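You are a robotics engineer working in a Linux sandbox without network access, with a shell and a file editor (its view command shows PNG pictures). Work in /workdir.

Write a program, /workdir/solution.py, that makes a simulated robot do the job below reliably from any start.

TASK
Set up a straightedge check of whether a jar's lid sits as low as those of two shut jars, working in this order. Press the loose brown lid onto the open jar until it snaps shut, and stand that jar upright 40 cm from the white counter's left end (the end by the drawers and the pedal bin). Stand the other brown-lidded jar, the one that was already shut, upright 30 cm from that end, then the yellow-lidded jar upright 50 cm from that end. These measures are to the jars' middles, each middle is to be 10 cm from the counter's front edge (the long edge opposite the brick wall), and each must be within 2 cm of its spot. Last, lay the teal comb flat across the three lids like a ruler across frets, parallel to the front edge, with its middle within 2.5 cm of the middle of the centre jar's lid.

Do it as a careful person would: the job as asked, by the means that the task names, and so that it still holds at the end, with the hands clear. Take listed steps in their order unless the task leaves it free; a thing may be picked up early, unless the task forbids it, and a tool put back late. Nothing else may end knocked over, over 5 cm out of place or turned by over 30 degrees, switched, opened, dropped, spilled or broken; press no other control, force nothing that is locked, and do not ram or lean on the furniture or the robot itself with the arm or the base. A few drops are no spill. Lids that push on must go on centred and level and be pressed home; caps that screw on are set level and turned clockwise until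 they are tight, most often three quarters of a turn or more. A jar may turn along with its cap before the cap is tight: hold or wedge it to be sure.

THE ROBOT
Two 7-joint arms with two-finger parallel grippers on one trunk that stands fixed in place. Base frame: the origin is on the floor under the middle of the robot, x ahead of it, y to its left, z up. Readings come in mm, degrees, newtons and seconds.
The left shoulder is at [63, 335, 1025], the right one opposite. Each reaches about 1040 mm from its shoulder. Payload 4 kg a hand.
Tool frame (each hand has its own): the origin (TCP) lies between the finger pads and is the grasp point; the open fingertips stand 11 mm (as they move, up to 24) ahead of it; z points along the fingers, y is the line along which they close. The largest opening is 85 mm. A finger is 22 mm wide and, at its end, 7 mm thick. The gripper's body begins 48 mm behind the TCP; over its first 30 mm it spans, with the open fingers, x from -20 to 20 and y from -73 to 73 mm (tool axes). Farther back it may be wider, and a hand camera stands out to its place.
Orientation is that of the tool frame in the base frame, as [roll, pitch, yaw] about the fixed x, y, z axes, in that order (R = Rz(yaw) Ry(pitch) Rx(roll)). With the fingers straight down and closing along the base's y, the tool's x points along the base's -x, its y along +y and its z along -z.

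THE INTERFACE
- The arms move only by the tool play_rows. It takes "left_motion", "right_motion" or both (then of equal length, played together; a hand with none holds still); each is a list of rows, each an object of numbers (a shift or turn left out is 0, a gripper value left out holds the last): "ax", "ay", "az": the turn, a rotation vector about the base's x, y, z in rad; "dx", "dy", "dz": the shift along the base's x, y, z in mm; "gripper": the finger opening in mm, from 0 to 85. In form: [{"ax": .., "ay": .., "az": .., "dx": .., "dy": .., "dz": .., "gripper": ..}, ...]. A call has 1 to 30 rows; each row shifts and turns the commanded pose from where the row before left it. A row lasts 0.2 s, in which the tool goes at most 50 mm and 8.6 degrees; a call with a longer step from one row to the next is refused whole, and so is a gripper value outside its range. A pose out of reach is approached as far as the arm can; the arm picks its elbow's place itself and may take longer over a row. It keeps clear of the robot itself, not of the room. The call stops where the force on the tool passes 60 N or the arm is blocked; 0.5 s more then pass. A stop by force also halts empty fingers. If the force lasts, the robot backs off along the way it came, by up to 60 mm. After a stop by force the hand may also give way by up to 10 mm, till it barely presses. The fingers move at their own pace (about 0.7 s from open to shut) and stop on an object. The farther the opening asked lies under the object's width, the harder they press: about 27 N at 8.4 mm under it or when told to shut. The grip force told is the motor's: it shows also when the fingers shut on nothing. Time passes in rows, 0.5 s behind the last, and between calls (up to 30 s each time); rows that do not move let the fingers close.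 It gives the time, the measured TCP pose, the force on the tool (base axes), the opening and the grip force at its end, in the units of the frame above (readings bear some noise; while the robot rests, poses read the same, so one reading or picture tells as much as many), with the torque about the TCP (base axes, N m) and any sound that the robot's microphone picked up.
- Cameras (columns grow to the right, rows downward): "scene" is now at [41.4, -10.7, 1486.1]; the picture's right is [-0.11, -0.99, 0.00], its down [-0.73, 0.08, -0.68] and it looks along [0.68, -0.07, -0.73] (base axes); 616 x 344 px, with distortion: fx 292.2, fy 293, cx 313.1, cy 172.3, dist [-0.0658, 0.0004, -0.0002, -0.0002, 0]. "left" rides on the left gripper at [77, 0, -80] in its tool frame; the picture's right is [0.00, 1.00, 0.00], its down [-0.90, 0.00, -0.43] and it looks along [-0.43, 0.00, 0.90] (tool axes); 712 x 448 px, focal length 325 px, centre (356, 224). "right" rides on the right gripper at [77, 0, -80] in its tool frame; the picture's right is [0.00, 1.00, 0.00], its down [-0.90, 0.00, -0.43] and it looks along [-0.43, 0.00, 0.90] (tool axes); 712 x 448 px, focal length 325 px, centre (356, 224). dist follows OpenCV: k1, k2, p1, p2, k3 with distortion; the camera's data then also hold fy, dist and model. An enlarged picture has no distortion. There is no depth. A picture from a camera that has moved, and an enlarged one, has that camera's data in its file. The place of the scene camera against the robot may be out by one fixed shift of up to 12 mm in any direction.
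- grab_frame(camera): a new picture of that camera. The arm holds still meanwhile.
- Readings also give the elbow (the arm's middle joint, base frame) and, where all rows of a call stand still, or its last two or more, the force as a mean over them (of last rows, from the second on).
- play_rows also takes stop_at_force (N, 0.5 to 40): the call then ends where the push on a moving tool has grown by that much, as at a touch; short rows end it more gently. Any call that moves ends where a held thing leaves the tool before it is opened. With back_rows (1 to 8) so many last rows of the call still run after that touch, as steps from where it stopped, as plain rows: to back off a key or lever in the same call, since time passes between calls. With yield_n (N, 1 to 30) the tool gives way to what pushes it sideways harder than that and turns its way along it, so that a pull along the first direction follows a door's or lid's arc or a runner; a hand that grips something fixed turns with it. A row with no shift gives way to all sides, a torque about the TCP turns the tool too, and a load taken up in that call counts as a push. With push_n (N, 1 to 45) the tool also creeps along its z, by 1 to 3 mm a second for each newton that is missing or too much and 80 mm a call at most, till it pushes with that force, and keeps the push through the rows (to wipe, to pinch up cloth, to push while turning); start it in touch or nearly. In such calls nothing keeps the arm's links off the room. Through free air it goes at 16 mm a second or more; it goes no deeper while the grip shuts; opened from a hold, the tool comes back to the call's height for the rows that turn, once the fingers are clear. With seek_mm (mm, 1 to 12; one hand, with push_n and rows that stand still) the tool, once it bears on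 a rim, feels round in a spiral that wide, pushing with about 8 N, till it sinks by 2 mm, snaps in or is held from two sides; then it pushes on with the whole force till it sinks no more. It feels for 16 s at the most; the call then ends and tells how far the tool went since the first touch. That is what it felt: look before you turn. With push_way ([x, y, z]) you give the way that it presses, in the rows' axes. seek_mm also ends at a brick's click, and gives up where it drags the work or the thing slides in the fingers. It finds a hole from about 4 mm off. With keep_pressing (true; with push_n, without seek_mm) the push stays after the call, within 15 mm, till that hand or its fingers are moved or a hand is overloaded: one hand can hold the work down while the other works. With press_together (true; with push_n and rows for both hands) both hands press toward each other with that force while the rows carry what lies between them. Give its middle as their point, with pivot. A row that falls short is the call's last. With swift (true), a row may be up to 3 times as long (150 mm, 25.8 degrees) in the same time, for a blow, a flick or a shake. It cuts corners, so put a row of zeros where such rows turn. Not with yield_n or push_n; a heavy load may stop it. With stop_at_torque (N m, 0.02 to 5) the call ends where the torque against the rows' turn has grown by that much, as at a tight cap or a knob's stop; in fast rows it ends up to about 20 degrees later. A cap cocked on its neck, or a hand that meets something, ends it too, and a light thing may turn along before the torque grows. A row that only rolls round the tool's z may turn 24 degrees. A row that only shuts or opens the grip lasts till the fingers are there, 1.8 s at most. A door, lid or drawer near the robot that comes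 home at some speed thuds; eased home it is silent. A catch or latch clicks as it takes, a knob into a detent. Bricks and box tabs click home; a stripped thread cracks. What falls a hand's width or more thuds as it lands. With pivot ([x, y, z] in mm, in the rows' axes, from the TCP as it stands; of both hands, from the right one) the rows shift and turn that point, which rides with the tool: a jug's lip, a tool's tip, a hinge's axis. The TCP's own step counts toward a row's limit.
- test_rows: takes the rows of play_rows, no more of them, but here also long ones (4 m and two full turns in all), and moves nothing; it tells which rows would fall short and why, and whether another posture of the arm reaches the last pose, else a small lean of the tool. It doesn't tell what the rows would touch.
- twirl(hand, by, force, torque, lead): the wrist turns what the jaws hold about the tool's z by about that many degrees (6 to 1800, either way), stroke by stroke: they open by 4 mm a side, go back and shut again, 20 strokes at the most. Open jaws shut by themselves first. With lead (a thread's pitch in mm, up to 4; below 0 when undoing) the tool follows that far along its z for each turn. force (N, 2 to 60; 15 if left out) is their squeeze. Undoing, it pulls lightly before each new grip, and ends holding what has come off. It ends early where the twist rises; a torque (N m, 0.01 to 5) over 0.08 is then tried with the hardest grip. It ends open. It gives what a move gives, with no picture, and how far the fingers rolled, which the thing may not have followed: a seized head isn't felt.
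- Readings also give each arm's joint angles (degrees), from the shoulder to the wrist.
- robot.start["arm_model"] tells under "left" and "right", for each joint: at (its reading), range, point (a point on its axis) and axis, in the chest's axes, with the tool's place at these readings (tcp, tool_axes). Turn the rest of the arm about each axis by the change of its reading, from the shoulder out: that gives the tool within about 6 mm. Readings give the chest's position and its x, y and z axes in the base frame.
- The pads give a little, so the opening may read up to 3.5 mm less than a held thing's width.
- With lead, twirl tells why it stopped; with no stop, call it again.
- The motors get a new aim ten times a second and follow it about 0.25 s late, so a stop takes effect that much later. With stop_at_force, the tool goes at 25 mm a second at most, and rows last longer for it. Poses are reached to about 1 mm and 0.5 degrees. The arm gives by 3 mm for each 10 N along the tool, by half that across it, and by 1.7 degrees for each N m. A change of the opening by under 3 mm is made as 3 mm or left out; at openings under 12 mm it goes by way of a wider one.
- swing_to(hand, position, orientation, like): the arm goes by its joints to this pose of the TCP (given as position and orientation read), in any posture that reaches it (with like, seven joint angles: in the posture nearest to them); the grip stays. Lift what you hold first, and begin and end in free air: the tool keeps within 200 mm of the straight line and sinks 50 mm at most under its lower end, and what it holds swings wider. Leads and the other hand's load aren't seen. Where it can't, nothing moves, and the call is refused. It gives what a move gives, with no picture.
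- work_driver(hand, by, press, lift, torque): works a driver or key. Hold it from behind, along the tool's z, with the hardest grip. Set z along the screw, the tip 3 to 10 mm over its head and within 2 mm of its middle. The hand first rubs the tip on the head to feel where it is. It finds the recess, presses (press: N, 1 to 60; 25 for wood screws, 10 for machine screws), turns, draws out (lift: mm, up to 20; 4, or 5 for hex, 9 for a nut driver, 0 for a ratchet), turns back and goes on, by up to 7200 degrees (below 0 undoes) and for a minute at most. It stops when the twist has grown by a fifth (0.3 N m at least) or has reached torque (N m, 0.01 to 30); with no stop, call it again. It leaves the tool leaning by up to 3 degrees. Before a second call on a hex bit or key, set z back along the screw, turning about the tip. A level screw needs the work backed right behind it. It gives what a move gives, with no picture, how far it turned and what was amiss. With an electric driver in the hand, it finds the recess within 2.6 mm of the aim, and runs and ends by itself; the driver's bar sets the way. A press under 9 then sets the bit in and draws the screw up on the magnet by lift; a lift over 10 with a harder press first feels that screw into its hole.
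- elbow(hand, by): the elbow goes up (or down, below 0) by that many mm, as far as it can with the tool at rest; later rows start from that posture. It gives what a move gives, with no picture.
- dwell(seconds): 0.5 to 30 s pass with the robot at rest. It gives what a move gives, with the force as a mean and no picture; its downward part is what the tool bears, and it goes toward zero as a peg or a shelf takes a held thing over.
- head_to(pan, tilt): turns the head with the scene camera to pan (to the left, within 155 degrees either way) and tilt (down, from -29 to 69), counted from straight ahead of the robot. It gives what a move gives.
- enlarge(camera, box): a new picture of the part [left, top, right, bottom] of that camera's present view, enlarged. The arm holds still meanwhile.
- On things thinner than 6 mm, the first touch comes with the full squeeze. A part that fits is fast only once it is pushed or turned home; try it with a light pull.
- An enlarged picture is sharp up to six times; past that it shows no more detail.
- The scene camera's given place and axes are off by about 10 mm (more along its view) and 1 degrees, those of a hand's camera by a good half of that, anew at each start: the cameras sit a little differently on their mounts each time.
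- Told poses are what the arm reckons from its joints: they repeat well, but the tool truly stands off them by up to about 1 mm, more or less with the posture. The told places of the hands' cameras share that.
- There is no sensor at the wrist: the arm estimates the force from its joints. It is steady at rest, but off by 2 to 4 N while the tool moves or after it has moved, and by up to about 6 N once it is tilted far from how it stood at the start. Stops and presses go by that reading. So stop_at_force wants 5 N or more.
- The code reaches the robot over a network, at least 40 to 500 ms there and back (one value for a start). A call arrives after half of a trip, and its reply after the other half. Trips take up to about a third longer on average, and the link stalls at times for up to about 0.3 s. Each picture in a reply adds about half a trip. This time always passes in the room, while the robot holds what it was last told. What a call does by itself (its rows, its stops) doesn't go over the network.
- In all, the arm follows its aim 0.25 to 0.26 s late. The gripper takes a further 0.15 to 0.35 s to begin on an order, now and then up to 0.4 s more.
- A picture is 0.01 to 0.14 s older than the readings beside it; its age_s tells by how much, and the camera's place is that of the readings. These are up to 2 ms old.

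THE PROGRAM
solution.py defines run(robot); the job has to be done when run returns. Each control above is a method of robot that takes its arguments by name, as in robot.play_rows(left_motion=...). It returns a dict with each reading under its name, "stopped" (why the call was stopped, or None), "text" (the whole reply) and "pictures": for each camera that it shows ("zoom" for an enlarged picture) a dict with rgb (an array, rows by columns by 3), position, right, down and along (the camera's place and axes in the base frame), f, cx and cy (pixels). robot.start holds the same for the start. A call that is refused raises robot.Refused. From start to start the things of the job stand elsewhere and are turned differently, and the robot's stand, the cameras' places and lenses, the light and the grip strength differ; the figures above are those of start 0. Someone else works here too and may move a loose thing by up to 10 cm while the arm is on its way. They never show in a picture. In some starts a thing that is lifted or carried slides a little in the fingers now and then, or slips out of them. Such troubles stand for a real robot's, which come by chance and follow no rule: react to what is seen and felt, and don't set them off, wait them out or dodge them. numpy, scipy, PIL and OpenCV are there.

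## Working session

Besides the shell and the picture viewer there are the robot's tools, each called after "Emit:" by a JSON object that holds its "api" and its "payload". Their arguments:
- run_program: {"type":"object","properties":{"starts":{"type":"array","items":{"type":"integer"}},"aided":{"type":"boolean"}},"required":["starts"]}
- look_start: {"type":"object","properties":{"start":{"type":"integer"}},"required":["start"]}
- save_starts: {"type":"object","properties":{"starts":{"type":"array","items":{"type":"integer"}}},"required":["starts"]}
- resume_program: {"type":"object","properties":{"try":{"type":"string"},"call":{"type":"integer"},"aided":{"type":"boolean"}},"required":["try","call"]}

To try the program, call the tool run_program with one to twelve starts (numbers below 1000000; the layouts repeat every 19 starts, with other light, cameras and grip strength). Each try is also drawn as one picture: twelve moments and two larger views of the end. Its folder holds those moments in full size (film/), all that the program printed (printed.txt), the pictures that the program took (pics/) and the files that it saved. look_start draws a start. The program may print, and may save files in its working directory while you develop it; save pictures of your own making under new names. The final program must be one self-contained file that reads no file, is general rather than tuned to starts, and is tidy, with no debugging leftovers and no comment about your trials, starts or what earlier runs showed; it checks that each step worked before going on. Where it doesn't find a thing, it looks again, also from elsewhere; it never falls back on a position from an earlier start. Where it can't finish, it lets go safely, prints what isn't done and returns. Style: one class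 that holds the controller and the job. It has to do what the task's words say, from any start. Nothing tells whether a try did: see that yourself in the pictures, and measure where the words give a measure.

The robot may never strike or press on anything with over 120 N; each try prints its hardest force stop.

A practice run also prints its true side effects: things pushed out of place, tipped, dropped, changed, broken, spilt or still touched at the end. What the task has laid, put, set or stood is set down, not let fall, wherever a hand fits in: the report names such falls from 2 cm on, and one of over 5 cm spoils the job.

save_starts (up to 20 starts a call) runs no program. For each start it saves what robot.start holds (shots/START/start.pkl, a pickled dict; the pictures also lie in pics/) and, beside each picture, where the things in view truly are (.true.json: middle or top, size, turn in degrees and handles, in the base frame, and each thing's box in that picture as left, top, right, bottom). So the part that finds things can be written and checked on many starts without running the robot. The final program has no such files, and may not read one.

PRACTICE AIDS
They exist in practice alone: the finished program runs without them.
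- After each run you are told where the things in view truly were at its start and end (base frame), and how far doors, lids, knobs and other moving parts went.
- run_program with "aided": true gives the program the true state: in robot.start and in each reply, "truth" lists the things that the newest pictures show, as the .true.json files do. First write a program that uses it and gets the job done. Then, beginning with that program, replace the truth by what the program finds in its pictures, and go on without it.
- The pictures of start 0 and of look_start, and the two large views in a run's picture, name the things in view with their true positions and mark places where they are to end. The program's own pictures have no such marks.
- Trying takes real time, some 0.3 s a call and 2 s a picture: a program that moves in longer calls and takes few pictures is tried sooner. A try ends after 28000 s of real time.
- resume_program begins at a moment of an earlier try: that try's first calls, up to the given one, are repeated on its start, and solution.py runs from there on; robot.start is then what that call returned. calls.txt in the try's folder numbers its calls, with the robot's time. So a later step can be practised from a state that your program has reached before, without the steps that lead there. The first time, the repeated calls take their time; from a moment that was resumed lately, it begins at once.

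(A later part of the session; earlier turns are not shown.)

View /workdir/tmp/m186.png

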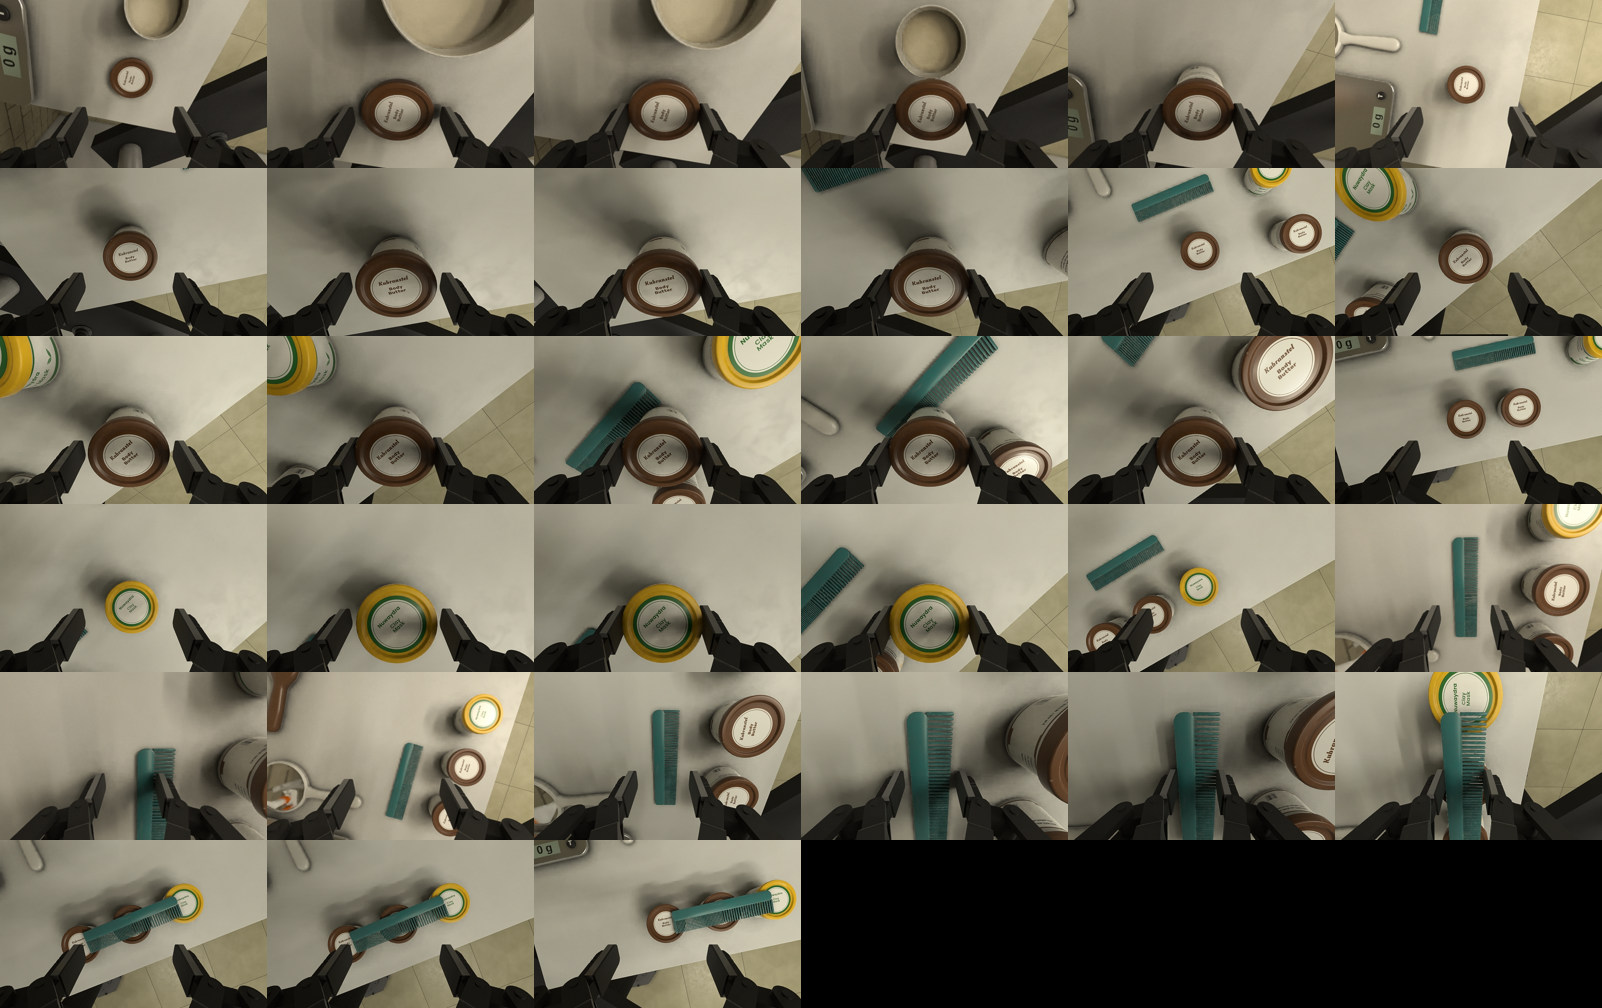

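View /workdir/runs/038_start188/film.png

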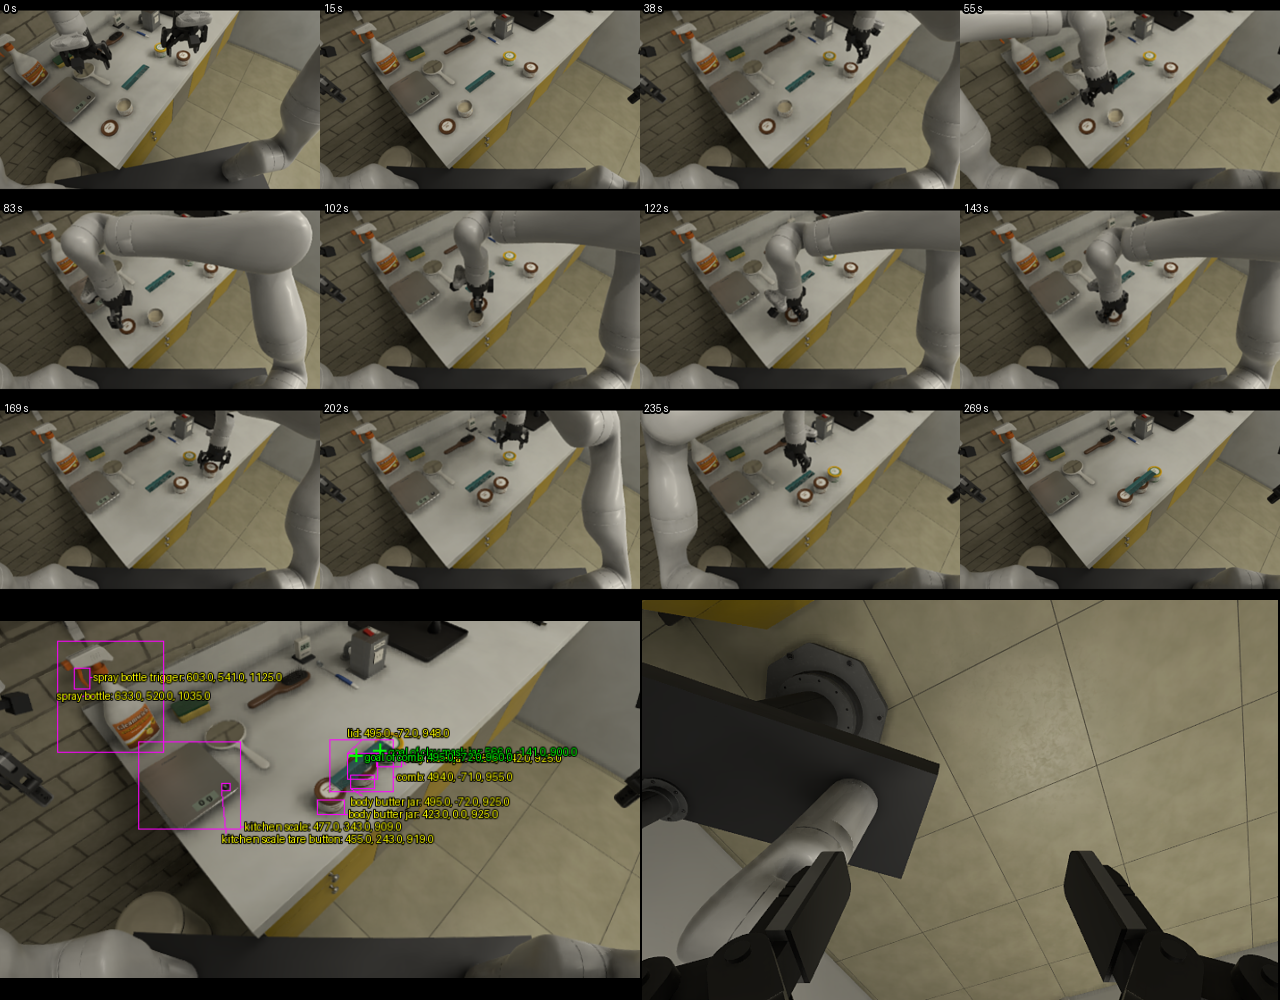

